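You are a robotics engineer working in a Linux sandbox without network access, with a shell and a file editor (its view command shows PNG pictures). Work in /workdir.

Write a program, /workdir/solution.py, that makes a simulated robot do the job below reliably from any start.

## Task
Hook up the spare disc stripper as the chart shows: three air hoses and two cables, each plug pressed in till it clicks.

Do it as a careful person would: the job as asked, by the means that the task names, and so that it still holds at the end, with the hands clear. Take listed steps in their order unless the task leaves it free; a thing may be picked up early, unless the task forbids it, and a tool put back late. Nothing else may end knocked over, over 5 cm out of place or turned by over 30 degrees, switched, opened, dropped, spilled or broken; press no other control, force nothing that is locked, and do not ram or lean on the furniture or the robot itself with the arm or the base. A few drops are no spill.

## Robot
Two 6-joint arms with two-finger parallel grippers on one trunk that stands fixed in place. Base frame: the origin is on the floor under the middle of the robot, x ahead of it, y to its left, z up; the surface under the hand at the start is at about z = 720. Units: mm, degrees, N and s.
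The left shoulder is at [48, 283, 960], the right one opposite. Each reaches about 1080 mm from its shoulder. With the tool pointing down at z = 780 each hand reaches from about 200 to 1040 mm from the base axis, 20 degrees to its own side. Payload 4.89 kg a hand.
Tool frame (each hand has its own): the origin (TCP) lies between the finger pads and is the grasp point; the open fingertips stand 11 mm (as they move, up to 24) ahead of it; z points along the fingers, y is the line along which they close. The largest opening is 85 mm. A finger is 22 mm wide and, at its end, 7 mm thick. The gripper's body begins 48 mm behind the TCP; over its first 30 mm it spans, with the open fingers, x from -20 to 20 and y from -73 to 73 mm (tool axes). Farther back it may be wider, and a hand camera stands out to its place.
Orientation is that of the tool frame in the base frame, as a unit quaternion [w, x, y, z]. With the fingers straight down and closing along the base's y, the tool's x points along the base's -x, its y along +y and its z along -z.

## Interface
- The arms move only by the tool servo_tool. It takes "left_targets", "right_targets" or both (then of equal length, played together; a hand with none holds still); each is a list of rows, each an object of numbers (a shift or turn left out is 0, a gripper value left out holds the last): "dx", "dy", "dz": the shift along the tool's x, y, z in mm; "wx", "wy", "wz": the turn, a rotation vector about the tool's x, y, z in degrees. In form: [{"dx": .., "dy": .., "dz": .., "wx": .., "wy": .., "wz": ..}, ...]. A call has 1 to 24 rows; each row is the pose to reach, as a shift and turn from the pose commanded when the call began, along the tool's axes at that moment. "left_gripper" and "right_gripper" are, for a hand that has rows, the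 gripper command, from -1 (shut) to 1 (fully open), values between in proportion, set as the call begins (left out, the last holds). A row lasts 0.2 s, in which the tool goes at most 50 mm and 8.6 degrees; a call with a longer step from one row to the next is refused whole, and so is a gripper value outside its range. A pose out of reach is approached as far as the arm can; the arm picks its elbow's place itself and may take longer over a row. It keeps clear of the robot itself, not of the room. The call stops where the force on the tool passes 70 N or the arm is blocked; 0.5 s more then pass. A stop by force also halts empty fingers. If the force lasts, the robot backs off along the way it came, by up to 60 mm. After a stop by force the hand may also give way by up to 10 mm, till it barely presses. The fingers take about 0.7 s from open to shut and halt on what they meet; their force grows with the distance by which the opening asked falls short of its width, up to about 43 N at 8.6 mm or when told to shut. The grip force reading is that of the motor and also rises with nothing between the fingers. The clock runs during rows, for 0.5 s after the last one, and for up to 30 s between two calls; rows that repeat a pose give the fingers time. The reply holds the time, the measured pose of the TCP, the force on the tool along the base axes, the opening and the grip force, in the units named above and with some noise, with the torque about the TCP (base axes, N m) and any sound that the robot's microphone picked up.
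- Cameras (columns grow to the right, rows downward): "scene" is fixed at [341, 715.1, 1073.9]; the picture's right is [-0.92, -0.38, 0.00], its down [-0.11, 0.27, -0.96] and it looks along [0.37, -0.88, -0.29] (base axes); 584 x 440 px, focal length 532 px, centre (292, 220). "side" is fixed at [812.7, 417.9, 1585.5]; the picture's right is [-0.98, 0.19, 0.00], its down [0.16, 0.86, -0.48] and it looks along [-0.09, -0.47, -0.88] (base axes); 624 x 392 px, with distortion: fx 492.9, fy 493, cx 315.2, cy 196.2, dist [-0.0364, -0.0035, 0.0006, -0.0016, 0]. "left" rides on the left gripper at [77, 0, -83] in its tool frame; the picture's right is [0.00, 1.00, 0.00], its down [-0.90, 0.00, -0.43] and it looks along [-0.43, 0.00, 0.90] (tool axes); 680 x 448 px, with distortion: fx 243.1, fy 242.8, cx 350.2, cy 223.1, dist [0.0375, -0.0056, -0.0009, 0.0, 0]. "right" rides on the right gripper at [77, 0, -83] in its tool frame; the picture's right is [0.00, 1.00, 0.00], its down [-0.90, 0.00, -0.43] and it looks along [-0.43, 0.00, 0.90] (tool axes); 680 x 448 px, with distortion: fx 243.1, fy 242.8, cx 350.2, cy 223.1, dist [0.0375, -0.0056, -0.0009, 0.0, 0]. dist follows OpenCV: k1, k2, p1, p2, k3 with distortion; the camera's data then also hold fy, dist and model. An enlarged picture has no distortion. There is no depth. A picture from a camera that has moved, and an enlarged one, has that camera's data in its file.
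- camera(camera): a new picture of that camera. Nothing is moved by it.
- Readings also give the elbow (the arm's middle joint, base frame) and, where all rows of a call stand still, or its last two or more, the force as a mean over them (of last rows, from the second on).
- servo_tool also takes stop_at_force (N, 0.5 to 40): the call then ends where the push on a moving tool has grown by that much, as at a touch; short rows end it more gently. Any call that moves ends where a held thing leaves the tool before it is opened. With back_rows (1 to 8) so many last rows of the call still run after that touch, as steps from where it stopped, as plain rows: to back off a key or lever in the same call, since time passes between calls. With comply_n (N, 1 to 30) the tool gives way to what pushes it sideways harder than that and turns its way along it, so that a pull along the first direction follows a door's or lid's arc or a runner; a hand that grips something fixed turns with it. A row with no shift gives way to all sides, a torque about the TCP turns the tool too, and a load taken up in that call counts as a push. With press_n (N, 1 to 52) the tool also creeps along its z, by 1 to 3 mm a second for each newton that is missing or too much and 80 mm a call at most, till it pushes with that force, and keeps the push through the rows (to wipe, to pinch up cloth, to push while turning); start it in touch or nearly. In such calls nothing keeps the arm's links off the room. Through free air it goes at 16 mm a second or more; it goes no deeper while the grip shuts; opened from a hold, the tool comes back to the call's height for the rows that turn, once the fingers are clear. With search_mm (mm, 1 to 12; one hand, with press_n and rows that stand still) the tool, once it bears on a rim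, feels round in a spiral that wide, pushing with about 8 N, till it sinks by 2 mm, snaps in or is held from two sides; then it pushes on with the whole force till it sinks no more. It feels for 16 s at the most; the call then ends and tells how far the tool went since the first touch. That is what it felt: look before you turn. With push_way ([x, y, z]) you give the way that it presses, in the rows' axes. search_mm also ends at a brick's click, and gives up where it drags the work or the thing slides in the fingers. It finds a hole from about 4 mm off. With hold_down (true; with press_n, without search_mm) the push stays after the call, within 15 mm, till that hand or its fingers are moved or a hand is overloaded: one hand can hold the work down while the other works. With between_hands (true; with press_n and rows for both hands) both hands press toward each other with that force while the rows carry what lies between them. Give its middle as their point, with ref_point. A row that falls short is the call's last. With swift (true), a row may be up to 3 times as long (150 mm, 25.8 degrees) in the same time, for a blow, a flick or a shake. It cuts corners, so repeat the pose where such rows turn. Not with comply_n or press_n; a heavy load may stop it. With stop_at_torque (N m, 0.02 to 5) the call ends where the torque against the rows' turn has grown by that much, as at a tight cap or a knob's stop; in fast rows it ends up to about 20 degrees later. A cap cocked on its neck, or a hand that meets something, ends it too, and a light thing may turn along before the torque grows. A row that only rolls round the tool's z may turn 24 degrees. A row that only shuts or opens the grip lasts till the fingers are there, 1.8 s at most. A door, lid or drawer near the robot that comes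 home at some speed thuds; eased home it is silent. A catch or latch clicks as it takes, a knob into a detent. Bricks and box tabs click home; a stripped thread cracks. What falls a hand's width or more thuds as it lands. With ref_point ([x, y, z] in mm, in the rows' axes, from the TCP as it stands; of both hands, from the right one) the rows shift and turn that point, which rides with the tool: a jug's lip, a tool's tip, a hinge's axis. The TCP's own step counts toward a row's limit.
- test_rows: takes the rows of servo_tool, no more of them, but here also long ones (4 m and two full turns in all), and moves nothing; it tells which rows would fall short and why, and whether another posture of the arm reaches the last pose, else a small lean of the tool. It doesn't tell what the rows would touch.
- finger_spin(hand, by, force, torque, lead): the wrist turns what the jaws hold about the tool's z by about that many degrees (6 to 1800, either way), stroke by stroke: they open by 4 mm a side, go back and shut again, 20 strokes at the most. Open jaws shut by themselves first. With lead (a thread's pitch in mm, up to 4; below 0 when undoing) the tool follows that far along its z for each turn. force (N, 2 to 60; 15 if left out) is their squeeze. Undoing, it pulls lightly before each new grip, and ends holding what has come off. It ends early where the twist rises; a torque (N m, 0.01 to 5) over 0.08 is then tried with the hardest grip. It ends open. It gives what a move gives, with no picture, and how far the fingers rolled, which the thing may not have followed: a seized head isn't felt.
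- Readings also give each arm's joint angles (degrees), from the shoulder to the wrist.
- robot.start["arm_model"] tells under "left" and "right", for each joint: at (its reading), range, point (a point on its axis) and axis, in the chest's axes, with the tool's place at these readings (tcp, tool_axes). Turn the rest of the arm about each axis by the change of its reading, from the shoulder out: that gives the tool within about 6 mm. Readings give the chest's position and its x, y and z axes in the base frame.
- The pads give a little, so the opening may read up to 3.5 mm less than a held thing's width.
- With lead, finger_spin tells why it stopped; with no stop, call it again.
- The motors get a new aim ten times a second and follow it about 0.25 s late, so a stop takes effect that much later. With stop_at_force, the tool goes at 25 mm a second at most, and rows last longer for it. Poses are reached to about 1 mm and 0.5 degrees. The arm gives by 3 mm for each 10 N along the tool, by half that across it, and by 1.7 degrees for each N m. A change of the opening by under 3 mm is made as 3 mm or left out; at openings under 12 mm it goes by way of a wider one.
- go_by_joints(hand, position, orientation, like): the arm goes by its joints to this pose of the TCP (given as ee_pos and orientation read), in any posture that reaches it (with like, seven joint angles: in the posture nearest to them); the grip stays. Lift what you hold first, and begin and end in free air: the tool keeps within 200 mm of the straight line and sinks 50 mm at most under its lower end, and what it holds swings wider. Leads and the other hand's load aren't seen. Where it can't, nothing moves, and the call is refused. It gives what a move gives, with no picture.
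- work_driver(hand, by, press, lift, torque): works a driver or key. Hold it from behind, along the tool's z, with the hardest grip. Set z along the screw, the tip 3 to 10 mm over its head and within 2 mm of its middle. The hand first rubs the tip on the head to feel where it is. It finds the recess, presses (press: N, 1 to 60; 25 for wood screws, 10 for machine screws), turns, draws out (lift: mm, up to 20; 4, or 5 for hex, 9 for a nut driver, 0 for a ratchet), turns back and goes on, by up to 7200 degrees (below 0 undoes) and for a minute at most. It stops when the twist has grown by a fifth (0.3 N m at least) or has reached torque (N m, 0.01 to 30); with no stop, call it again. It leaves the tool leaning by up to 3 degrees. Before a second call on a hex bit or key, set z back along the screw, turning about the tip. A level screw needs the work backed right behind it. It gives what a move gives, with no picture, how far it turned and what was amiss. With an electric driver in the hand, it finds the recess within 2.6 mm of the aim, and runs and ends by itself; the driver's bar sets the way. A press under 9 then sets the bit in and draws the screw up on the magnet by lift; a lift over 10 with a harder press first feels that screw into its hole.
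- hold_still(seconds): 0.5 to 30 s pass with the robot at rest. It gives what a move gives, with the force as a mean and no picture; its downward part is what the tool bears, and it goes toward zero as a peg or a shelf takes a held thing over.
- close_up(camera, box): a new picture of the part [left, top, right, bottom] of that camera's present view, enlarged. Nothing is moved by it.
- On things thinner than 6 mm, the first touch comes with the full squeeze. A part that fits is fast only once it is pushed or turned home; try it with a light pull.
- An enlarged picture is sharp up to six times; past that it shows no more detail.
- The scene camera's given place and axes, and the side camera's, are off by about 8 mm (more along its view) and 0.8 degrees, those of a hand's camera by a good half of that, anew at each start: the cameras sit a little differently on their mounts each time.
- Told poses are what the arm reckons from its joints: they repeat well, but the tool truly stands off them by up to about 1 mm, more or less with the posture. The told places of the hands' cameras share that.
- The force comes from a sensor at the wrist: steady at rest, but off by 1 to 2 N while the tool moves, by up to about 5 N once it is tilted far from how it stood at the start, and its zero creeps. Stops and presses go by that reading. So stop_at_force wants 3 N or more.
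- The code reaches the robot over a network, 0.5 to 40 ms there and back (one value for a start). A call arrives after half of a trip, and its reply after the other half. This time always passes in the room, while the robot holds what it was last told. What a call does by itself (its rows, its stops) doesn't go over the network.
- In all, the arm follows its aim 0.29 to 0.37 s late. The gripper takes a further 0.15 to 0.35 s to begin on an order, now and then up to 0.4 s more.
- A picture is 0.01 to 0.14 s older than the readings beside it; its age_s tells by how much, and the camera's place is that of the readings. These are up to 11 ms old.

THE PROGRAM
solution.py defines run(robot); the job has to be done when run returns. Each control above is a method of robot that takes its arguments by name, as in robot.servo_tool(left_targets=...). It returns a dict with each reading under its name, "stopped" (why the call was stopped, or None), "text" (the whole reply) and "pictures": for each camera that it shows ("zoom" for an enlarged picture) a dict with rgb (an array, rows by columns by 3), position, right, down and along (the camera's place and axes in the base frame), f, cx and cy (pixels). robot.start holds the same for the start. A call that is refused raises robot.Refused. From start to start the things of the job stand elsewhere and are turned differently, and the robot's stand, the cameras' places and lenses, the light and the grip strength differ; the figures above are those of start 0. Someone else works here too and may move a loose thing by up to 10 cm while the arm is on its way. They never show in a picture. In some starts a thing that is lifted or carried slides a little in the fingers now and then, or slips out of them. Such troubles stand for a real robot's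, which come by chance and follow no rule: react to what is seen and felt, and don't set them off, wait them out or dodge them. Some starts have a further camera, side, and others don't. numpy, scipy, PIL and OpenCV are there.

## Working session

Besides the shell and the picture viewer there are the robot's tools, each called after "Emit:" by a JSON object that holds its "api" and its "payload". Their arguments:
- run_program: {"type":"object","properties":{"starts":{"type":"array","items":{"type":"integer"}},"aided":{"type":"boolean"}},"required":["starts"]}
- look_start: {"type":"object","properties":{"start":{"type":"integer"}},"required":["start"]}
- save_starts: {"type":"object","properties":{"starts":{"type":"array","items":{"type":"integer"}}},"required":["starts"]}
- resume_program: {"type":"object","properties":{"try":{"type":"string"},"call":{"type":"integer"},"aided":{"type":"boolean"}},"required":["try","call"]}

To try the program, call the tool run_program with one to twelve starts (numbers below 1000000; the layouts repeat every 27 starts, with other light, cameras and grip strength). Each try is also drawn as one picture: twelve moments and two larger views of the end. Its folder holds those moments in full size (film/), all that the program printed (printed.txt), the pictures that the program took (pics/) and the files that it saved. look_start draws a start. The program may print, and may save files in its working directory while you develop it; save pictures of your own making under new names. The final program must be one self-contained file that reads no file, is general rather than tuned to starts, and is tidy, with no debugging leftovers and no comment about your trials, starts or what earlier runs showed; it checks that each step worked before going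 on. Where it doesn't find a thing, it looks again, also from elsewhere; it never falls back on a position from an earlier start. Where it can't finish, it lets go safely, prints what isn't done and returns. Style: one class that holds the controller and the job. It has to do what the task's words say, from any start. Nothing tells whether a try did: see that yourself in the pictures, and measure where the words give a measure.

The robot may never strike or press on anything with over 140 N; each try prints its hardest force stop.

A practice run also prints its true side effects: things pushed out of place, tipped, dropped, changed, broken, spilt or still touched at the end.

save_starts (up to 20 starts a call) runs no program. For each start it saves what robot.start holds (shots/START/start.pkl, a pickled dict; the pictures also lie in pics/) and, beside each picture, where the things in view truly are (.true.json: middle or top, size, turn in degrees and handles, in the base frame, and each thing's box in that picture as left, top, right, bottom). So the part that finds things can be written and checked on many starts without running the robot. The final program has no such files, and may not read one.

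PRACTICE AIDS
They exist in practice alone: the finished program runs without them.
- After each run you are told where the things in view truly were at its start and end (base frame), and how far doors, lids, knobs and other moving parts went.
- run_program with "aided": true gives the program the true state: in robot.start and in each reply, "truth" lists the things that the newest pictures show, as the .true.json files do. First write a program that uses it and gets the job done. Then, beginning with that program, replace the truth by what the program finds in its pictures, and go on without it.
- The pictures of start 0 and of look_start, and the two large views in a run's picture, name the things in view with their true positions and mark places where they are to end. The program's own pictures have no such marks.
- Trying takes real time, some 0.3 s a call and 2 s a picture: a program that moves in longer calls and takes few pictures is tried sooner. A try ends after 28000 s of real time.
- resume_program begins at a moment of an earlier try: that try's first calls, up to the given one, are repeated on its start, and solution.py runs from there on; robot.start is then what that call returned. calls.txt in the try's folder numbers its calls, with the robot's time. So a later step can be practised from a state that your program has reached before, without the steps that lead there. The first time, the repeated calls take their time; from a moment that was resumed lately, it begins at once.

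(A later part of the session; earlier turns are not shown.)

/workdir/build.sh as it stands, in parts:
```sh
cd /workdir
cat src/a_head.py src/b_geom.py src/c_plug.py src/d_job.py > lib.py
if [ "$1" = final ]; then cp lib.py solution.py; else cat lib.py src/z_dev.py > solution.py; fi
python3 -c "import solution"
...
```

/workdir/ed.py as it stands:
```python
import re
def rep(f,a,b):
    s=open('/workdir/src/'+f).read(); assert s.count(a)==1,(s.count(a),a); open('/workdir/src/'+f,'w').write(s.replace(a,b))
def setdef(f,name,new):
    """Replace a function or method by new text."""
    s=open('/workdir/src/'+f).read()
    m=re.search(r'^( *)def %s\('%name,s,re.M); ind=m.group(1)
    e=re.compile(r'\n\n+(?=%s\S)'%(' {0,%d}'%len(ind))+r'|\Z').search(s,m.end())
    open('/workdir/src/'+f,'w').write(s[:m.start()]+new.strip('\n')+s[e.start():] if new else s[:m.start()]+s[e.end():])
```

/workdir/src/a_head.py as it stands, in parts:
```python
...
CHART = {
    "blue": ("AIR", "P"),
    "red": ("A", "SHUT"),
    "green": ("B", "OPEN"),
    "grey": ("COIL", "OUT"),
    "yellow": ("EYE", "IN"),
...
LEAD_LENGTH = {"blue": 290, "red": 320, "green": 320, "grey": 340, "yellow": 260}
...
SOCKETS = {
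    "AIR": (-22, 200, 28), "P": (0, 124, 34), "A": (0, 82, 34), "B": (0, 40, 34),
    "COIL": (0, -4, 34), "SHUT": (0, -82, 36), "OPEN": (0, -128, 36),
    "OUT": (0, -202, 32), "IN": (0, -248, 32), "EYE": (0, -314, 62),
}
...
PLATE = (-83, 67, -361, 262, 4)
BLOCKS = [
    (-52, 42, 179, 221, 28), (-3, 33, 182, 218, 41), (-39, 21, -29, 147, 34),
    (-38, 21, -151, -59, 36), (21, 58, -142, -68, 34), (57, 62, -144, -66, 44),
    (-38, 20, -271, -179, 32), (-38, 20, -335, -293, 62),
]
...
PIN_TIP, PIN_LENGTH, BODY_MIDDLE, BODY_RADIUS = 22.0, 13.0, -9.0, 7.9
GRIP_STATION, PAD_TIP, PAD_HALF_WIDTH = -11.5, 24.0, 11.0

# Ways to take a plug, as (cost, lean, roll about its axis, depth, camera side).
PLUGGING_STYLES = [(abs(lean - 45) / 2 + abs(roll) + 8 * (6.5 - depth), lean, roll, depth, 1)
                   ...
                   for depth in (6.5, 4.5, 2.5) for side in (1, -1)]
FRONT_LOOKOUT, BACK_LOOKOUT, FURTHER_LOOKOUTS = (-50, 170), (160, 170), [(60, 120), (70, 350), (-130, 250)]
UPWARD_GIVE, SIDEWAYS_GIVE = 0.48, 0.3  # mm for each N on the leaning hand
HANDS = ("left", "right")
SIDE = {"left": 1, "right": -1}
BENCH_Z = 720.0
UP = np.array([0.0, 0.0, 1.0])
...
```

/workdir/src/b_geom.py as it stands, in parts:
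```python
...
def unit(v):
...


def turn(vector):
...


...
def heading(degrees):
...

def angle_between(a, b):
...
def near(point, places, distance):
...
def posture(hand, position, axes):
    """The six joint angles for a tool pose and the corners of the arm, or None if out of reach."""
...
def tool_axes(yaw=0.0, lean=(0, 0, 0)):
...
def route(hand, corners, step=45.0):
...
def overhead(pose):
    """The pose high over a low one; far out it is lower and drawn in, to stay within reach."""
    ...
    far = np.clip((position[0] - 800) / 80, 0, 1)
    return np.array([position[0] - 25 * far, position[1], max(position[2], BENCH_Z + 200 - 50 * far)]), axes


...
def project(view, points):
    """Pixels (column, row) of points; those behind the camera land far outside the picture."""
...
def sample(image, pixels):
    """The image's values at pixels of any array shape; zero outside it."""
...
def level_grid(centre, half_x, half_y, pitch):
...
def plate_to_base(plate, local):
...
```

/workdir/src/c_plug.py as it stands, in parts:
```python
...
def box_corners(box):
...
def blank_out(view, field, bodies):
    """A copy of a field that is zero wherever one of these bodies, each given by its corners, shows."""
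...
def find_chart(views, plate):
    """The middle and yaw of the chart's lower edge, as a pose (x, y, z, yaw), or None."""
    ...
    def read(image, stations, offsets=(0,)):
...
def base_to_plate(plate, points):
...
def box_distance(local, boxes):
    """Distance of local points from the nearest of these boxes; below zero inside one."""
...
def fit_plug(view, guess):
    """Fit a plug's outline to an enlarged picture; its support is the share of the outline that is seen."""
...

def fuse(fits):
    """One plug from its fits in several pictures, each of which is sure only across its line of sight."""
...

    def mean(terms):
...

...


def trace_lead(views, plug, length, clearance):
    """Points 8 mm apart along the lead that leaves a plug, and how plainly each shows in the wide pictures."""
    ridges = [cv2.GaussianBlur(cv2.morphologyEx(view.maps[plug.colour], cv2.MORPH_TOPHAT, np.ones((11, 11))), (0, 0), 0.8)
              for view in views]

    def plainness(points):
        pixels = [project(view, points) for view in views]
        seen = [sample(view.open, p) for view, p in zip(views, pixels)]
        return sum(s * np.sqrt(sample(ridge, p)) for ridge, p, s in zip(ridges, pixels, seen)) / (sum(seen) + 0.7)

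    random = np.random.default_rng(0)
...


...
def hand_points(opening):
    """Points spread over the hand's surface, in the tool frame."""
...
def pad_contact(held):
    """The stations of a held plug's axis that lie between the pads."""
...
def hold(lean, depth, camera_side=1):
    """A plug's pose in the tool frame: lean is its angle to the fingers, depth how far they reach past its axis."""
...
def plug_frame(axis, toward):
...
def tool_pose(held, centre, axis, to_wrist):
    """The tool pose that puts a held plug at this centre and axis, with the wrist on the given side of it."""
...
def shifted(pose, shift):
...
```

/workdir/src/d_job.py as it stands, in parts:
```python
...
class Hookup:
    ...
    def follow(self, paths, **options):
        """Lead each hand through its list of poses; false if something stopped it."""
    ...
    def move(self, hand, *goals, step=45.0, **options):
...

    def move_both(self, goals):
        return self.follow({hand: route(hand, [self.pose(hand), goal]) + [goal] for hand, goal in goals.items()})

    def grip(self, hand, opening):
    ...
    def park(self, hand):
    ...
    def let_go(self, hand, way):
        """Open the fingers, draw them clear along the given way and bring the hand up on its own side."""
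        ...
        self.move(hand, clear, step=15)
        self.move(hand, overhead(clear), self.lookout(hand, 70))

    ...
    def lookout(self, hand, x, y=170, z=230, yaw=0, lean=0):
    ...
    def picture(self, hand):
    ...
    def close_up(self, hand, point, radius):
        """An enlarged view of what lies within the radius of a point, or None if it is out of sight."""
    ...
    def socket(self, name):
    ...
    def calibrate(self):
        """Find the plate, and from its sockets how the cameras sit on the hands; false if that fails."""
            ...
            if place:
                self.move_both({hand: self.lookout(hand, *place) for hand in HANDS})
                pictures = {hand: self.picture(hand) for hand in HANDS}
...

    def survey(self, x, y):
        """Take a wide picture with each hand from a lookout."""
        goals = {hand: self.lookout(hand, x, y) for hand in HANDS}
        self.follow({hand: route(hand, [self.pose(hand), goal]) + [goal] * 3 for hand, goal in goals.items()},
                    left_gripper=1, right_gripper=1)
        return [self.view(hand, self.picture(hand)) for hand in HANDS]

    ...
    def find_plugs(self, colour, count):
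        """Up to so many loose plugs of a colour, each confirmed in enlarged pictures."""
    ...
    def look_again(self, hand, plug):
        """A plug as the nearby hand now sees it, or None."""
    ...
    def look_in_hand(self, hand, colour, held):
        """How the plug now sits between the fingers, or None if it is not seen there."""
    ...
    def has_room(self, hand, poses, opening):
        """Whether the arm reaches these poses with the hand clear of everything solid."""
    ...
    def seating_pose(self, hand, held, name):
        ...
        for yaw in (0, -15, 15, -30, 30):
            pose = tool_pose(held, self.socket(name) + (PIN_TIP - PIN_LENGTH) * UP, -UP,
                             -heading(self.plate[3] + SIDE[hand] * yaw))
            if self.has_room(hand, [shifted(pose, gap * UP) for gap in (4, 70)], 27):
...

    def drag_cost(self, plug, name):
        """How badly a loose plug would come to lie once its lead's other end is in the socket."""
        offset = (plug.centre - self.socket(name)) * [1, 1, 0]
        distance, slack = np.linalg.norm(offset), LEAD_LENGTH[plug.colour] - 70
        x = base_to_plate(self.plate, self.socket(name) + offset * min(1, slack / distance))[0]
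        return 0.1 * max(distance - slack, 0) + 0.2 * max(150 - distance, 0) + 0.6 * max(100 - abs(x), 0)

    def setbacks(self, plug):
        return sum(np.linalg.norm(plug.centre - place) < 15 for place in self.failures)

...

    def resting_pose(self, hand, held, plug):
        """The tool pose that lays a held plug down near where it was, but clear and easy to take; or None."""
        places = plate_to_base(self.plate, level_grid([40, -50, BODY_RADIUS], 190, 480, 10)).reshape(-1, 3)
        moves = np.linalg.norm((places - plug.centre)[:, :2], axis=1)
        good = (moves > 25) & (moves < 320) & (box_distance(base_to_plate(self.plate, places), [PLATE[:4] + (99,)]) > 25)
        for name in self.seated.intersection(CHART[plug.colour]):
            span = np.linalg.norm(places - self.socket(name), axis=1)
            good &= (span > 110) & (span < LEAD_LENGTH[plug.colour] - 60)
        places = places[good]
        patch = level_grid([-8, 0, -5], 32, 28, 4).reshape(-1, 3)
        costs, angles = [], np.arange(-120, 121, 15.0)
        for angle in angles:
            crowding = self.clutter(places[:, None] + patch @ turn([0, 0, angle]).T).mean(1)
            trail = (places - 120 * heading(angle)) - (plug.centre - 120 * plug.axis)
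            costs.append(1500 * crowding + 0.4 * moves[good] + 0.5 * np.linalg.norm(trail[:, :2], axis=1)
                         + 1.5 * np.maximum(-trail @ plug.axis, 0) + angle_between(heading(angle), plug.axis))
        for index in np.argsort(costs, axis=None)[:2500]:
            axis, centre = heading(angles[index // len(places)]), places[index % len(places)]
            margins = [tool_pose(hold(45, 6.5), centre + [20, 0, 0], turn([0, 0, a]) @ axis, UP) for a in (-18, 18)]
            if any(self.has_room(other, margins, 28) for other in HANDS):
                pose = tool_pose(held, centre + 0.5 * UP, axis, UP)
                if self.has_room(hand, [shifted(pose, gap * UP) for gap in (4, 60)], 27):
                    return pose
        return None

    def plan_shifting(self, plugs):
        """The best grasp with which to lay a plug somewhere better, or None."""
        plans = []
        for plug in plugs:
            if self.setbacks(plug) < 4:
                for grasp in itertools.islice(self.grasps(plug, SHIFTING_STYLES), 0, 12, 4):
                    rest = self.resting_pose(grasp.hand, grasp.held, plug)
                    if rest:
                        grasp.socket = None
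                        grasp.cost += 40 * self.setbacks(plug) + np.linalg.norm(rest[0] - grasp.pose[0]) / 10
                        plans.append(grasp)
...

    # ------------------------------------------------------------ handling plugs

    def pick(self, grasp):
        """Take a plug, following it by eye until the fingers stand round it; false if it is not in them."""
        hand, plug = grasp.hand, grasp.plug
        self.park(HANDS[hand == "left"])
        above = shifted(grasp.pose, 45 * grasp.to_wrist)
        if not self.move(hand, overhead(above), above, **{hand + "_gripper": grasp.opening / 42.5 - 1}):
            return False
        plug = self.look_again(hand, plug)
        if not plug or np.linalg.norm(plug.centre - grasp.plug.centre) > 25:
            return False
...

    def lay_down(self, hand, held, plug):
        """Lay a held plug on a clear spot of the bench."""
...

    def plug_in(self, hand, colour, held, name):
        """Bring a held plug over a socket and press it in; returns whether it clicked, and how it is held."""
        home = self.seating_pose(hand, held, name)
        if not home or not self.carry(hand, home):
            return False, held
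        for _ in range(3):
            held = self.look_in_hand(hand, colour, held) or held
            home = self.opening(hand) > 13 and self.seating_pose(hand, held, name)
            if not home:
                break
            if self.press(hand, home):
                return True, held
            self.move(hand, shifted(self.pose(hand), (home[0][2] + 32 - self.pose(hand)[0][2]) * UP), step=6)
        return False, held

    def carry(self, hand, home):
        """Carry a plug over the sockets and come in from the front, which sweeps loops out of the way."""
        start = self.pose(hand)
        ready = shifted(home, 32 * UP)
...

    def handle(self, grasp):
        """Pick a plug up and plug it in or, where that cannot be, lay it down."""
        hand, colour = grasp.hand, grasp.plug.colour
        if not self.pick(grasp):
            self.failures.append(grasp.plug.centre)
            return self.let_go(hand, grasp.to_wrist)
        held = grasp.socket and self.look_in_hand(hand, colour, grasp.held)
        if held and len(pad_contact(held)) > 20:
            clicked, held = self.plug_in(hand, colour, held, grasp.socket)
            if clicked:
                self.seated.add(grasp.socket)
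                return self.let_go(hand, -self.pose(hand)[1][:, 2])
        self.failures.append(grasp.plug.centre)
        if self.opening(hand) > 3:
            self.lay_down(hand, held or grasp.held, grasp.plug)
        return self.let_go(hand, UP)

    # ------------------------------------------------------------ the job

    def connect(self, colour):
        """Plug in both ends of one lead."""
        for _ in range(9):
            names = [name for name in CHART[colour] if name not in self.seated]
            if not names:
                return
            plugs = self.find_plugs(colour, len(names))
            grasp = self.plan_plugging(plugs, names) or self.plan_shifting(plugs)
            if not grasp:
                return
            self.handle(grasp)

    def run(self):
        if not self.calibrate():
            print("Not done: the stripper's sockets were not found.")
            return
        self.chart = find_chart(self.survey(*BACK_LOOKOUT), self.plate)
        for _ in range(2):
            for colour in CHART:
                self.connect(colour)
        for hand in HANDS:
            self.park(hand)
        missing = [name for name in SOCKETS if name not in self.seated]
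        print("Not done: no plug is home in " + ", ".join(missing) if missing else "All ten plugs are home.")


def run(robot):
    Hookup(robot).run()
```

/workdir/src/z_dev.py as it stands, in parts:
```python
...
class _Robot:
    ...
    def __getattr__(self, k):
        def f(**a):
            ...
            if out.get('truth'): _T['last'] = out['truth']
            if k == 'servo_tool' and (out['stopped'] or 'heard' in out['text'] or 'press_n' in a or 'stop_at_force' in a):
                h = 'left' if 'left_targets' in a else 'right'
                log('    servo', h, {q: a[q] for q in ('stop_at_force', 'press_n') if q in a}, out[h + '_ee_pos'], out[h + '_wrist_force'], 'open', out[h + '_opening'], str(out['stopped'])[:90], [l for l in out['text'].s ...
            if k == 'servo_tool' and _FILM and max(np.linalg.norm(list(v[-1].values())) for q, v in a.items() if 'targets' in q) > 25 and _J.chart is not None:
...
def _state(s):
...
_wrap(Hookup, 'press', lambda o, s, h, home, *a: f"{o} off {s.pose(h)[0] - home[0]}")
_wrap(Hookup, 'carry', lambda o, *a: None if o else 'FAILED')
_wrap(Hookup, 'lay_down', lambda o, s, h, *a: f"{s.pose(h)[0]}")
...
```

View /workdir/tmp/m.png

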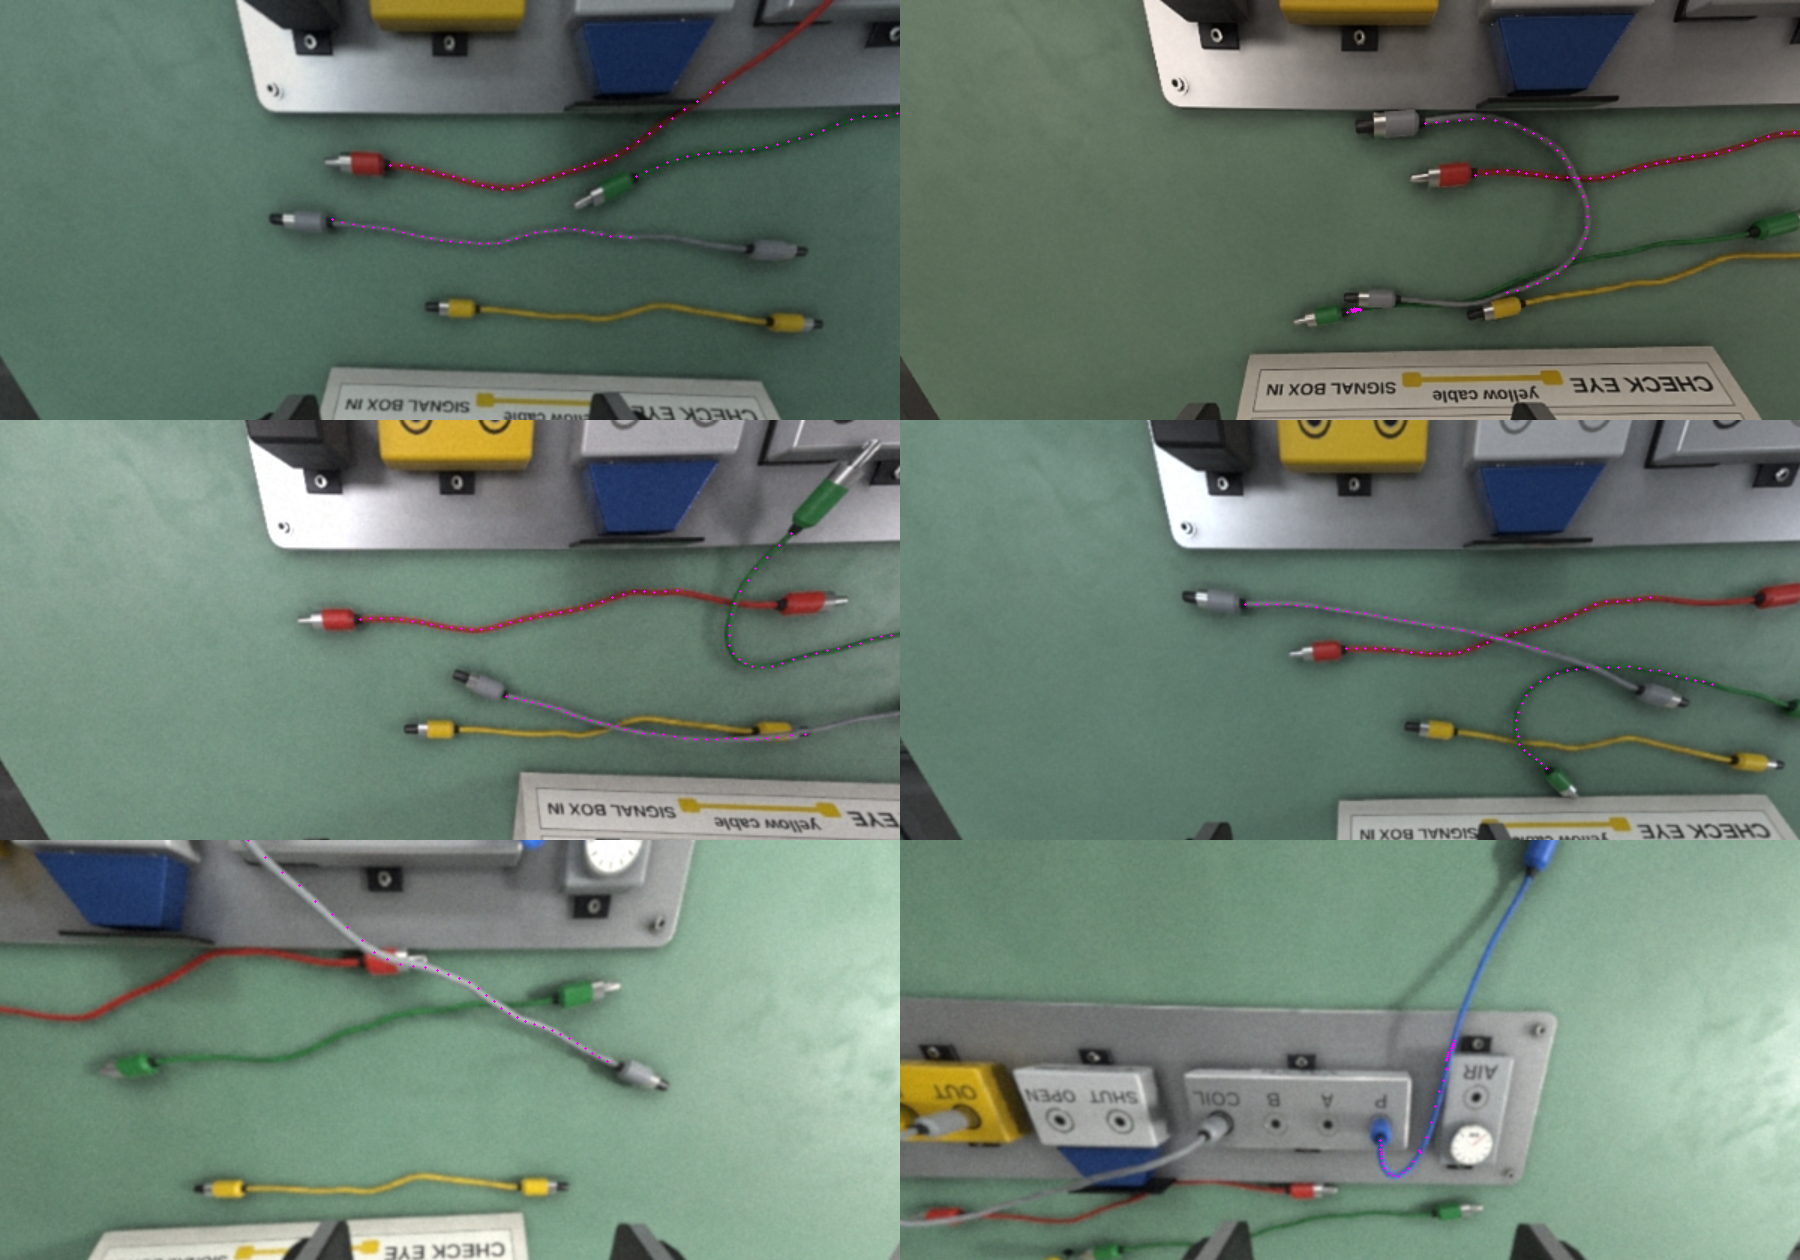

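```bash
cd /workdir && python3 - <<'E'
from ed import *
rep('c_plug.py','''    ridges = [cv2.GaussianBlur(cv2.morphologyEx(view.maps[plug.colour], cv2.MORPH_TOPHAT, np.ones((11, 11))), (0, 0), 0.8)
              for view in views]

    def plainness(points):
        pixels = [project(view, points) for view in views]
        seen = [sample(view.open, p) for view, p in zip(views, pixels)]
        return sum(s * np.sqrt(sample(ridge, p)) for ridge, p, s in zip(ridges, pixels, seen)) / (sum(seen) + 0.7)
''','''    ridges = [cv2.morphologyEx(view.maps[plug.colour], cv2.MORPH_TOPHAT, np.ones((11, 11))) for view in views]
    ridges = [view.open * np.sqrt(cv2.GaussianBlur(ridge, (0, 0), 0.8)) for view, ridge in zip(views, ridges)]

    def plainness(points):
        values = np.sort([sample(ridge, project(view, points)) for view, ridge in zip(views, ridges)], 0)
        return 0.5 * (values[-2] + values.mean(0)) - 0.001 * (points[:, 2] - BENCH_Z)
''')
rep('c_plug.py','''def fuse(fits):''','''def measure_standing(view, colour, socket):
    """How far a plug stands out of its socket beyond being home, or None if none is seen there."""
    view.open = blank_out(view, view.open, [socket + box_corners((-8, 8, -8, 8, -20, -4))])
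    fits = [fit_plug(view, Record(colour=colour, centre=socket + (SEATED_HEIGHT + gap) * UP, axis=-UP))
            for gap in (0, 0.5, 3, 7)]
    fit = max(fits, key=lambda fit: fit.support - angle_between(fit.axis, -UP) / 100)
    body = sample(view.maps[colour], project(view, fit.centre - np.outer(np.arange(1, 21), fit.axis))).mean()
    if fit.support < 0.45 or body < 0.3 or angle_between(fit.axis, -UP) > 25:
        return None
    return np.linalg.lstsq(np.c_[UP, fit.centre - fit.eye], fit.centre - socket, rcond=None)[0][0] - SEATED_HEIGHT


def fuse(fits):''')
rep('a_head.py','GRIP_STATION,','SEATED_HEIGHT = PIN_TIP - PIN_LENGTH\nGRIP_STATION,')
h=open('src/a_head.py').read(); a=h.index('# Ways to take'); b=h.index('FRONT_LOOKOUT')
h=h[:a]+'''# Ways to take a plug or its lead, as (cost, lean, depth, camera side), and the rolls about its axis.
PLUGGING_STYLES = [(abs(lean - 45) / 2 + 8 * (6.5 - depth), lean, depth, 1)
                   for lean in (45, 53, 37) for depth in (6.5, 5.5, 4.5)]
SHIFTING_STYLES = [(abs(lean - 90) / 6 + 5 * (6.5 - depth), lean, depth, side)
                   for lean in range(45, 136, 15) for depth in (6.5, 4.5, 2.5) for side in (1, -1)]
TUGGING_STYLES = [(abs(lean - 90) / 4 + 12 - depth, lean, depth, side)
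                  for lean in (90, 65, 115) for depth in (12, 0.8) for side in (1, -1)]
ROLLS = (0, -5, 5, -12, 12, -25, 25, -45, 45, -70, 70, -100, 100, -135, 135)

'''+h[b:]
open('src/a_head.py','w').write(h)
rep('b_geom.py','BENCH_Z + 200 - 50 * far','BENCH_Z + 215 - 65 * far')
setdef('d_job.py','grasps','''
    def anchor(self, colour):
        """The socket that already holds one end of a lead, or None."""
        return next((self.socket(name) for name in CHART[colour] if name in self.seated), None)

    def grasps(self, plug, styles):
        """The ways to take a plug in these styles that have room, the best first."""
        steepness, anchor = abs(plug.axis[2]), self.anchor(plug.colour)
        outward = -heading(self.plate[3]) if anchor is None else unit(plug.centre - anchor)
        _, top, across = plug_frame(plug.axis, UP if steepness < 0.9 else outward).T
        grasps = []
        for opening in (28, 22):
            spots = np.array([plug.centre + (GRIP_STATION + s) * plug.axis + side * t * across - 4 * top
                              for s in (-6, 0, 6) for t in np.linspace(12, opening / 2 + 8, 4) for side in (-1, 1)])
            crowding = 60 * self.clutter(spots).mean() + (28 - opening)
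            for (cost, lean, depth, camera_side), roll in itertools.product(styles, ROLLS):
                held, to_wrist = hold(lean, depth, camera_side), heading(roll)[:2] @ [top, across]
                pose = tool_pose(held, plug.centre, plug.axis, to_wrist)
                cost += crowding + abs(roll) * (1 - 0.85 * steepness)
                grasps += [Record(plug=plug, hand=hand, held=held, to_wrist=to_wrist, pose=pose, opening=opening,
                                  cost=cost - SIDE[hand] * plug.centre[1] / 100, socket=None)
                           for hand in HANDS if pose[1][2, 2] < -0.35 and posture(hand, *pose)]
        for grasp in sorted(grasps, key=lambda grasp: grasp.cost):
            way_in = [shifted(grasp.pose, gap * grasp.to_wrist) for gap in (0, 10, 25, 45)]
            if self.has_room(grasp.hand, way_in + [overhead(way_in[-1])], grasp.opening):
                yield grasp
''')
rep('d_job.py','(PIN_TIP - PIN_LENGTH) * UP, -UP,\n                             -heading','SEATED_HEIGHT * UP, -UP,\n                             -heading')
setdef('d_job.py','drag_cost','''
    def drag_cost(self, plug, name):
        """How badly a loose plug would come to lie once its lead springs out from a socket."""
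        offset = (plug.centre - self.socket(name)) * [1, 1, 0]
        distance, span = np.linalg.norm(offset), LEAD_LENGTH[plug.colour] - 60
        local = base_to_plate(self.plate, self.socket(name) + offset * span / distance) * [1, 1, 0]
        return (0.08 * max(distance - span, 0) + 0.2 * max(span - distance, 0)
                + max(45 - box_distance(local, BLOCKS), 0) + 0.4 * max(-130 - local[0], 0))
''')
setdef('d_job.py','resting_pose','''
    def resting_pose(self, hand, held, plug):
        """The tool pose that lays a held plug down near where it was, but clear and easy to take; or None."""
        places = level_grid([40, -50, BODY_RADIUS], 180, 480, 12).reshape(-1, 3)
        places = plate_to_base(self.plate, places[box_distance(places * [1, 1, 0], [PLATE]) > 25])
        moves, anchor = np.linalg.norm(places - plug.centre, axis=1), self.anchor(plug.colour)
        good = (moves > 30) & (moves < 420)
        if anchor is not None:
            good &= abs(np.linalg.norm(places - anchor, axis=1) - LEAD_LENGTH[plug.colour] + 90) < 35
        places, moves = places[good], moves[good]
        patch = level_grid([-8, 0, -5], 30, 28, 4)[::3].reshape(-1, 3)
        costs, angles = [], np.arange(-120, 121, 15.0)
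        for angle in angles:
            axis = heading(angle)
            trail = (places - 120 * axis) - (plug.centre - 120 * plug.axis)
            if anchor is None:
                strain = 0.5 * np.linalg.norm(trail, axis=1) + 1.5 * np.maximum(-trail @ plug.axis, 0)
                strain += angle_between(axis, plug.axis)
            else:
                strain = 200 * np.linalg.norm(unit(places - anchor) - axis, axis=1)
            crowding = self.clutter(places[:, None] + patch @ turn([0, 0, angle]).T).mean(1)
            costs.append(1500 * crowding + 0.4 * moves + strain)
        for index in np.argsort(costs, axis=None)[:3000]:
            axis, centre = heading(angles[index // len(places)]), places[index % len(places)]
            margins = [tool_pose(hold(45, 6.5), centre + [20, 0, 0], turn([0, 0, a]) @ axis, UP) for a in (-18, 18)]
            if any(self.has_room(other, margins, 28) for other in HANDS):
                position, axes = tool_pose(held, centre + 0.5 * UP, axis, UP)
                position[2] = max(position[2], BENCH_Z + 1 - (hand_points(27) @ axes[2]).min())
                if self.has_room(hand, [(position + gap * UP, axes) for gap in (1, 60)], 27):
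                    return position, axes
        return None
''')
rep('d_job.py','''                        grasp.socket = None
''','')
rep('d_job.py','''    # ------------------------------------------------------------ handling plugs
''','''    def plan_tugging(self, colour, plugs):
        """The best grasp of a lead, for when its plug cannot be taken or is not seen; or None."""
        traces = [trace_lead(self.views, plug, 140, self.clearance) for plug in plugs]
        if not plugs and self.anchor(colour) is not None:
            root = Record(colour=colour, centre=self.anchor(colour) + SEATED_HEIGHT * UP, axis=-UP)
            points, plainness = trace_lead(self.views, root, LEAD_LENGTH[colour], self.clearance)
            traces = [(points[:10:-1], plainness[:10:-1])]
        plans = []
        for points, plainness in traces:
            points[:, 2] = np.maximum(points[:, 2], BENCH_Z + 2)
            for i in range(2, len(points) - 1, 2):
                axis, doubt = unit(points[i - 1] - points[i + 1]), 1 - plainness[i - 1:i + 2].min()
                piece = Record(colour=colour, centre=points[i] - GRIP_STATION * axis, axis=axis)
                grasp = doubt < 0.8 and next(self.grasps(piece, TUGGING_STYLES), None)
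                if grasp:
                    grasp.overhang = 8 * i + 15
                    grasp.cost += 0.3 * grasp.overhang + 80 * doubt + 40 * self.setbacks(piece)
                    plans.append(grasp)
        return min(plans, key=lambda grasp: grasp.cost, default=None)

    # ------------------------------------------------------------ handling plugs

    def approach(self, grasp):
        """Clear the other arm away and bring the hand, opened just enough, close over its grasp."""
        self.park(HANDS[grasp.hand == "left"])
        above = shifted(grasp.pose, 45 * grasp.to_wrist)
        return self.move(grasp.hand, overhead(above), above, **{grasp.hand + "_gripper": grasp.opening / 42.5 - 1})
''')
rep('d_job.py','''        hand, plug = grasp.hand, grasp.plug
        self.park(HANDS[hand == "left"])
        above = shifted(grasp.pose, 45 * grasp.to_wrist)
        if not self.move(hand, overhead(above), above, **{hand + "_gripper": grasp.opening / 42.5 - 1}):
            return False
        plug = self.look_again(hand, plug)
        if not plug or np.linalg.norm(plug.centre - grasp.plug.centre) > 25:''','''        hand = grasp.hand
        plug = self.approach(grasp) and self.look_again(hand, grasp.plug)
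        if not plug:''')
setdef('d_job.py','lay_down','''
    def lay_down(self, hand, held, plug, overhang=0):
        """Lay a held plug, or one that hangs this far out on its held lead, on a clear spot of the bench."""
        held, plug = (Record(colour=plug.colour, centre=p.centre + overhang * p.axis, axis=p.axis) for p in (held, plug))
        start, rest = self.pose(hand), self.resting_pose(hand, held, plug)
        if not rest:
            return
        line = base_to_plate(self.plate, np.linspace(plug.centre, rest[0], 30)) * [1, 1, 0]
        height = BENCH_Z + (130 if box_distance(line, BLOCKS).min() < 25 else 65) + min(0.6 * overhang, 50)
        raised = [(np.r_[(0.85 * a[0] + 0.15 * b[0])[:2], max(height, a[0][2])], a[1])
                  for a, b in ((start, rest), (rest, start))]
        if self.move(hand, *raised, shifted(rest, 12 * UP), step=18):
            self.move(hand, rest, step=4, stop_at_force=5)

    def tug(self, grasp):
        """Take a lead near its loose plug and lay that end somewhere better."""
        hand = grasp.hand
        self.failures.append(grasp.plug.centre)
        if self.approach(grasp):
            self.move(hand, shifted(grasp.pose, -6 * grasp.to_wrist), step=4, stop_at_force=6)
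            self.grip(hand, 0)
            if self.opening(hand) > 1.2 and self.move(hand, shifted(self.pose(hand), 30 * UP), step=12):
                self.lay_down(hand, grasp.held, grasp.plug, grasp.overhang)
        self.let_go(hand, UP)
''')
setdef('d_job.py','plug_in','''
    def plug_in(self, hand, colour, held, name):
        """Bring a held plug over a socket and press it in; returns the outcome and how the plug is held."""
        home = self.seating_pose(hand, held, name)
        if home and self.carry(hand, home):
            for _ in range(4):
                held = self.look_in_hand(hand, colour, held) or held
                home = self.opening(hand) > 13 and self.seating_pose(hand, held, name)
                if not home:
                    break
                if angle_between(self.pose(hand)[1] @ held.axis, -UP) < 10:
                    outcome = self.insert(hand, home)
                    if outcome != "out":
                        return outcome, held
                    self.move(hand, shifted(self.pose(hand), 15 * UP), step=6)
                self.move(hand, shifted(home, 32 * UP), step=6)
        return "out", held
''')
setdef('d_job.py','press','''
    def push(self, hand, depth, unloaded):
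        """Go down by a depth, and give way to the side as far as the force asks."""
        sideways = np.clip(SIDEWAYS_GIVE * (self.force(hand) - unloaded), -1.5, 1.5) * [1, 1, 0]
        goal = shifted(self.pose(hand), sideways - depth * UP)
        self.move(hand, goal, goal, step=3)

    def insert(self, hand, home):
        """Set the pin into its socket and press; the plug ends "clicked", "in" part of the way or "out"."""
        over = shifted(home, (PIN_LENGTH + 4) * UP)
        self.move(hand, over, over, step=8)
        unloaded = self.force(hand)
        self.push(hand, 10, unloaded)
        if self.pose(hand)[0][2] > home[0][2] + PIN_LENGTH - 3.5:
            self.push(hand, 1, unloaded)
        if self.pose(hand)[0][2] > home[0][2] + PIN_LENGTH - 3.5:
            self.reply = self.robot.servo_tool(**{hand + "_targets": [{"dz": 0}] * 3}, press_n=10, search_mm=5,
                                               push_way=(-UP @ self.pose(hand)[1]).tolist())
        if self.pose(hand)[0][2] > home[0][2] + PIN_LENGTH - 2.5 and not self.clicked():
            return "out"
        return "clicked" if self.press(hand, home, unloaded) else "in"

    def press(self, hand, home, unloaded):
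        """Press a plug straight down, harder step by step, and ease off; true if it clicked."""
        for force in (8, 17, 23, 29, 35):
            short = self.pose(hand)[0][2] - home[0][2]
            if self.clicked() or short < -3:
                break
            missing = force - (self.force(hand) - unloaded)[2]
            self.push(hand, max(short - 3, 0) * (force < 10) + max(UPWARD_GIVE * missing, 1), unloaded)
        clicked = self.clicked()
        self.push(hand, -UPWARD_GIVE * (self.force(hand) - unloaded)[2], unloaded)
        return clicked or self.clicked()

    def press_again(self, name, gap):
        """Take a fresh grip on a plug that stands this far out of its socket and press it home."""
        self.seated.discard(name)
        homes = [(hand, self.seating_pose(hand, hold(45, 8), name))
                 for hand in sorted(HANDS, key=lambda hand: -SIDE[hand] * self.socket(name)[1])]
        self.seated.add(name)
        for hand, home in [option for option in homes if option[1]][:1]:
            grasp = Record(hand=hand, pose=shifted(home, gap * UP), to_wrist=-home[1][:, 2], opening=27)
            if self.approach(grasp) and self.move(hand, grasp.pose, step=5, stop_at_force=10):
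                self.grip(hand, 0)
                self.press(hand, home, self.force(hand))
            self.let_go(hand, grasp.to_wrist)
''')
setdef('d_job.py','handle','''
    def handle(self, grasp):
        """Pick a plug up and plug it in or, where that cannot be, lay it down."""
        hand, colour, outcome = grasp.hand, grasp.plug.colour, "out"
        way_out = grasp.to_wrist
        if self.pick(grasp):
            held = grasp.socket and self.look_in_hand(hand, colour, grasp.held)
            if held and len(pad_contact(held)) > 20:
                outcome, held = self.plug_in(hand, colour, held, grasp.socket)
            if outcome == "out" and self.opening(hand) > 3:
                self.lay_down(hand, held or grasp.held, grasp.plug)
            way_out = UP if outcome == "out" else -self.pose(hand)[1][:, 2]
        self.let_go(hand, way_out)
        if outcome == "out":
            self.failures.append(grasp.plug.centre)
        else:
            self.seated.add(grasp.socket)
        if outcome == "in":
            self.inspect([grasp.socket])
''')
setdef('d_job.py','connect','''
    def connect(self, colour):
        """Plug in both ends of one lead."""
        for _ in range(10):
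            names = [name for name in CHART[colour] if name not in self.seated]
            if not names:
                return
            plugs = self.find_plugs(colour, len(names))
            standing = {name for name in names
                        if near(self.socket(name) + 11 * UP, [p.centre for p in plugs if p.axis[2] < -0.9], 7)}
            if standing:
                self.seated |= standing
            elif grasp := self.plan_plugging(plugs, names) or self.plan_shifting(plugs):
                self.handle(grasp)
            elif grasp := self.plan_tugging(colour, plugs):
                self.tug(grasp)
            else:
                return

    def inspect(self, names):
        """Look at these sockets from the front and press what stands out; returns those that were not home."""
        gaps = {}
        for place in ((-70, 150, 140, 0, -45), (-50, 210, 190, -20, -25), (-70, 130, 120, 0, -50)):
            unseen = [name for name in names if gaps.get(name) is None]
            if unseen:
                self.move_both(self.lookouts(-90), self.lookouts(*place))
                for name in unseen:
                    colour = next(colour for colour in CHART if name in CHART[colour])
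                    view = self.close_up(HANDS[SOCKETS[name][1] < -50], self.socket(name) + 20 * UP, 32)
                    gaps[name] = view and measure_standing(view, colour, self.socket(name))
                self.move_both(self.lookouts(-90))
        faulty = [name for name, gap in gaps.items() if gap is None or gap > 1.5]
        for name in faulty:
            if gaps[name] is None:
                self.seated.discard(name)
            else:
                self.press_again(name, gaps[name])
        return faulty
''')
setdef('d_job.py','run','''
    def run(self):
        if not self.calibrate():
            print("Not done: the stripper's sockets were not found, so nothing is plugged in.")
            return
        self.chart = find_chart(self.survey(*BACK_LOOKOUT), self.plate)
        for _ in range(4):
            for colour in CHART:
                self.connect(colour)
            faulty = self.inspect(sorted(self.seated))
            missing = [name for name in SOCKETS if name in faulty or name not in self.seated]
            if not missing:
                break
        for hand in HANDS:
            self.park(hand)
        print("Not done: no plug is seen home in " + ", ".join(missing) if missing else "All ten plugs are home.")
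''')
setdef('d_job.py','move_both','''
    def move_both(self, *goals):
        """Move both hands, wide open, through goals that each give a pose for both."""
        paths = {hand: route(hand, [self.pose(hand)] + [goal[hand] for goal in goals + goals[-1:]]) for hand in HANDS}
        return self.follow(paths, left_gripper=1, right_gripper=1)
''')
setdef('d_job.py','lookout','''
    def lookouts(self, x, y=170, z=230, yaw=0, lean=0):
        """Mirrored poses of both hands over the plate, y counted from the middle of its sockets."""
        return {hand: (plate_to_base(self.plate, [x, SIDE[hand] * y - 50, z]),
                       tool_axes(self.plate[3] + SIDE[hand] * yaw, (0, lean, 0))) for hand in HANDS}
''')
rep('d_job.py','self.lookout(hand, 70)','self.lookouts(0)[hand]')
rep('d_job.py','{hand: self.lookout(hand, *place) for hand in HANDS}','self.lookouts(*place)')
setdef('d_job.py','survey','''
    def survey(self, x, y):
        """Take a wide picture with each hand from a lookout."""
        self.move_both(self.lookouts(x, y))
        return [self.view(hand, self.picture(hand)) for hand in HANDS]
''')
rep('d_job.py','''        traces = [trace_lead(self.views, plug, 140''','''        if len(self.views) < 6:
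            self.views += self.survey(*FURTHER_LOOKOUTS[0])
        traces = [trace_lead(self.views, plug, 140''')
rep('z_dev.py',"_wrap(Hookup, 'carry'","_wrap(globals(), 'measure_standing', lambda o, v, c, k: f'{c} {k} {o and round(o, 1)}')\n_wrap(Hookup, 'tug', lambda o, s, g: (_state(s), 'done')[1])\n_wrap(Hookup, 'carry'")
rep('z_dev.py',"(out['stopped'] or 'heard' in out['text'] or 'press_n' in a or 'stop_at_force' in a)","(out['stopped'] or 'heard' in out['text'] or 'press_n' in a or 'out of reach' in out['text'])")
rep('z_dev.py',"'heard' in l or 'search' in l","'heard' in l or 'search' in l or 'out of reach' in l")
E
echo > dev.cfg; sh build.sh
```

```text
LONG 766 LONG 858 LONG 1105 1277 lines
```

Emit:
{"api": "run_program", "payload": {"starts": [1,13,16,12], "aided": true}}

```text
start 1: the program ran to its end; ended at 634 s after 388 calls; force stops 0; side effects: none; picture: runs/014_start1/film.png
truly, at the start (base frame, mm): blue hose middle [575.0, -48.0, 723.0]; blue hose plug middle [581.0, 122.0, 728.0], turned -2.0 degrees; blue hose plug middle [569.0, -218.0, 728.0], turned 178.0 degrees; red hose middle [779.0, -172.0, 732.0]; red hose plug middle [678.0, -31.0, 762.0], turned 54.0 degrees; red hose plug middle [797.0, -348.0, 728.0], turned 178.0 degrees; green hose middle [783.0, 22.0, 723.0]; green hose plug middle [788.0, 207.0, 728.0], turned -179.0 degrees; green hose plug middle [818.0, -159.0, 728.0], turned 24.0 degrees; grey cable middle [852.0, -203.0, 723.0]; grey cable plug middle [865.0, -9.0, 728.0], turned 178.0 degrees; grey cable plug middle [838.0, -398.0, 728.0], turned -179.0 degrees; yellow cable middle [922.0, -124.0, 723.0]; yellow cable plug middle [930.0, 30.0, 728.0], turned 179.0 degrees; yellow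 cable plug middle [913.0, -279.0, 728.0], turned -12.0 degrees
truly, at the end (base frame, mm): blue hose middle [689.0, 69.0, 785.0]; blue hose plug middle [698.0, 74.0, 763.0], turned 0.0 degrees; blue hose plug middle [676.0, 150.0, 757.0], turned 150.0 degrees; red hose middle [740.0, -55.0, 789.0]; red hose plug middle [698.0, -132.0, 765.0], turned 31.0 degrees; red hose plug middle [698.0, 32.0, 763.0], turned 166.0 degrees; green hose middle [748.0, -99.0, 792.0]; green hose plug middle [698.0, -10.0, 763.0], turned -15.0 degrees; green hose plug middle [698.0, -178.0, 765.0], turned -139.0 degrees; grey cable middle [727.0, -156.0, 850.0]; grey cable plug middle [698.0, -54.0, 763.0], turned 16.0 degrees; grey cable plug middle [698.0, -252.0, 761.0], turned 179.0 degrees; yellow cable middle [678.0, -308.0, 801.0]; yellow cable plug middle [698.0, -365.0, 790.0], turned 2.0 degrees; yellow cable plug middle [698.0, -298.0, 761.0], turned -64.0 degrees
All ten plugs are home.

start 13: the program ran to its end; ended at 731 s after 463 calls; force stops 0; side effects: none; picture: runs/014_start13/film.png
truly, at the start (base frame, mm): blue hose middle [569.0, 41.0, 723.0]; blue hose plug middle [564.0, 210.0, 728.0], turned 1.0 degrees; blue hose plug middle [572.0, -129.0, 728.0], turned -178.0 degrees; red hose middle [795.0, 19.0, 723.0]; red hose plug middle [777.0, 205.0, 728.0], turned 1.0 degrees; red hose plug middle [806.0, -166.0, 728.0], turned 0.0 degrees; green hose middle [885.0, -81.0, 723.0]; green hose plug middle [842.0, 100.0, 728.0], turned 11.0 degrees; green hose plug middle [920.0, -263.0, 728.0], turned 9.0 degrees; grey cable middle [842.0, -108.0, 727.0]; grey cable plug middle [903.0, -217.0, 728.0], turned -1.0 degrees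; grey cable plug middle [774.0, -206.0, 728.0], turned 3.0 degrees; yellow cable middle [883.0, 43.0, 723.0]; yellow cable plug middle [863.0, 197.0, 728.0], turned -167.0 degrees; yellow cable plug middle [913.0, -110.0, 728.0], turned -164.0 degrees
truly, at the end (base frame, mm): blue hose middle [685.0, 122.0, 782.0]; blue hose plug middle [698.0, 124.0, 763.0], turned 0.0 degrees; blue hose plug middle [676.0, 200.0, 757.0], turned -168.0 degrees; red hose middle [717.0, -24.0, 774.0]; red hose plug middle [698.0, 81.0, 763.0], turned 8.0 degrees; red hose plug middle [698.0, -82.0, 765.0], turned -139.0 degrees; green hose middle [712.0, -82.0, 801.0]; green hose plug middle [698.0, -129.0, 765.0], turned 3.0 degrees; green hose plug middle [698.0, 40.0, 763.0], turned -134.0 degrees; grey cable middle [727.0, -87.0, 787.0]; grey cable plug middle [699.0, -4.0, 766.0], turned -15.0 degrees; grey cable plug middle [698.0, -202.0, 761.0], turned -91.0 degrees; yellow cable middle [702.0, -239.0, 815.0]; yellow cable plug middle [698.0, -315.0, 790.0], turned -139.0 degrees; yellow cable plug middle [698.0, -248.0, 761.0], turned -162.0 degrees
Not done: no plug is seen home in COIL

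start 16: the program ran to its end; ended at 600 s after 355 calls; force stops 0; side effects: none; picture: runs/014_start16/film.png
truly, at the start (base frame, mm): blue hose middle [597.0, -113.0, 723.0]; blue hose plug middle [602.0, 57.0, 728.0], turned -1.0 degrees; blue hose plug middle [599.0, -284.0, 728.0], turned -177.0 degrees; red hose middle [807.0, -143.0, 723.0]; red hose plug middle [803.0, 42.0, 728.0], turned -177.0 degrees; red hose plug middle [813.0, -328.0, 728.0], turned 1.0 degrees; green hose middle [824.0, 76.0, 725.0]; green hose plug middle [817.0, 249.0, 728.0], turned 8.0 degrees; green hose plug middle [736.0, 8.0, 750.0], turned 44.0 degrees; grey cable middle [899.0, -20.0, 732.0]; grey cable plug middle [883.0, 171.0, 728.0], turned -163.0 degrees; grey cable plug middle [863.0, -209.0, 728.0], turned -23.0 degrees; yellow cable middle [906.0, -97.0, 723.0]; yellow cable plug middle [908.0, 58.0, 728.0], turned -7.0 degrees; yellow cable plug middle [904.0, -252.0, 728.0], turned -37.0 degrees
truly, at the end (base frame, mm): blue hose middle [712.0, 176.0, 797.0]; blue hose plug middle [698.0, 124.0, 763.0], turned -73.0 degrees; blue hose plug middle [676.0, 200.0, 757.0], turned 166.0 degrees; red hose middle [723.0, -17.0, 799.0]; red hose plug middle [698.0, -82.0, 765.0], turned -16.0 degrees; red hose plug middle [698.0, 82.0, 763.0], turned -125.0 degrees; green hose middle [736.0, -34.0, 796.0]; green hose plug middle [698.0, 40.0, 763.0], turned 105.0 degrees; green hose plug middle [698.0, -128.0, 765.0], turned 56.0 degrees; grey cable middle [716.0, -112.0, 854.0]; grey cable plug middle [698.0, -4.0, 763.0], turned -2.0 degrees; grey cable plug middle [698.0, -202.0, 761.0], turned 166.0 degrees; yellow cable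 middle [684.0, -253.0, 807.0]; yellow cable plug middle [698.0, -315.0, 790.0], turned -1.0 degrees; yellow cable plug middle [698.0, -248.0, 761.0], turned -144.0 degrees
All ten plugs are home.

start 12: the program ran to its end; ended at 564 s after 346 calls; force stops 0; side effects: none; picture: runs/014_start12/film.png
truly, at the start (base frame, mm): blue hose middle [593.0, 116.0, 723.0]; blue hose plug middle [586.0, 286.0, 728.0], turned 2.0 degrees; blue hose plug middle [596.0, -54.0, 728.0], turned -180.0 degrees; red hose middle [745.0, -3.0, 726.0]; red hose plug middle [609.0, 12.0, 733.0], turned 116.0 degrees; red hose plug middle [782.0, -156.0, 728.0], turned -178.0 degrees; green hose middle [795.0, 134.0, 723.0]; green hose plug middle [800.0, 319.0, 728.0], turned -179.0 degrees; green hose plug middle [781.0, -50.0, 728.0], turned -13.0 degrees; grey cable middle [910.0, 11.0, 723.0]; grey cable plug middle [863.0, 201.0, 728.0], turned -165.0 degrees; grey cable plug middle [956.0, -178.0, 728.0], turned -161.0 degrees; yellow cable middle [951.0, 161.0, 723.0]; yellow cable plug middle [949.0, 316.0, 728.0], turned -177.0 degrees; yellow cable plug middle [953.0, 6.0, 728.0], turned -8.0 degrees
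truly, at the end (base frame, mm): blue hose middle [687.0, 222.0, 782.0]; blue hose plug middle [698.0, 224.0, 763.0], turned 16.0 degrees; blue hose plug middle [676.0, 300.0, 757.0], turned 177.0 degrees; red hose middle [726.0, 90.0, 799.0]; red hose plug middle [698.0, 18.0, 765.0], turned 24.0 degrees; red hose plug middle [698.0, 182.0, 763.0], turned -119.0 degrees; green hose middle [701.0, 27.0, 789.0]; green hose plug middle [698.0, 139.0, 763.0], turned 105.0 degrees; green hose plug middle [698.0, -28.0, 765.0], turned 2.0 degrees; grey cable middle [707.0, 28.0, 801.0]; grey cable plug middle [698.0, -102.0, 761.0], turned -8.0 degrees; grey cable plug middle [698.0, 96.0, 763.0], turned -135.0 degrees; yellow cable middle [695.0, -220.0, 821.0]; yellow cable plug middle [698.0, -149.0, 761.0], turned -7.0 degrees; yellow cable plug middle [698.0, -215.0, 790.0], turned 169.0 degrees
All ten plugs are home.
```

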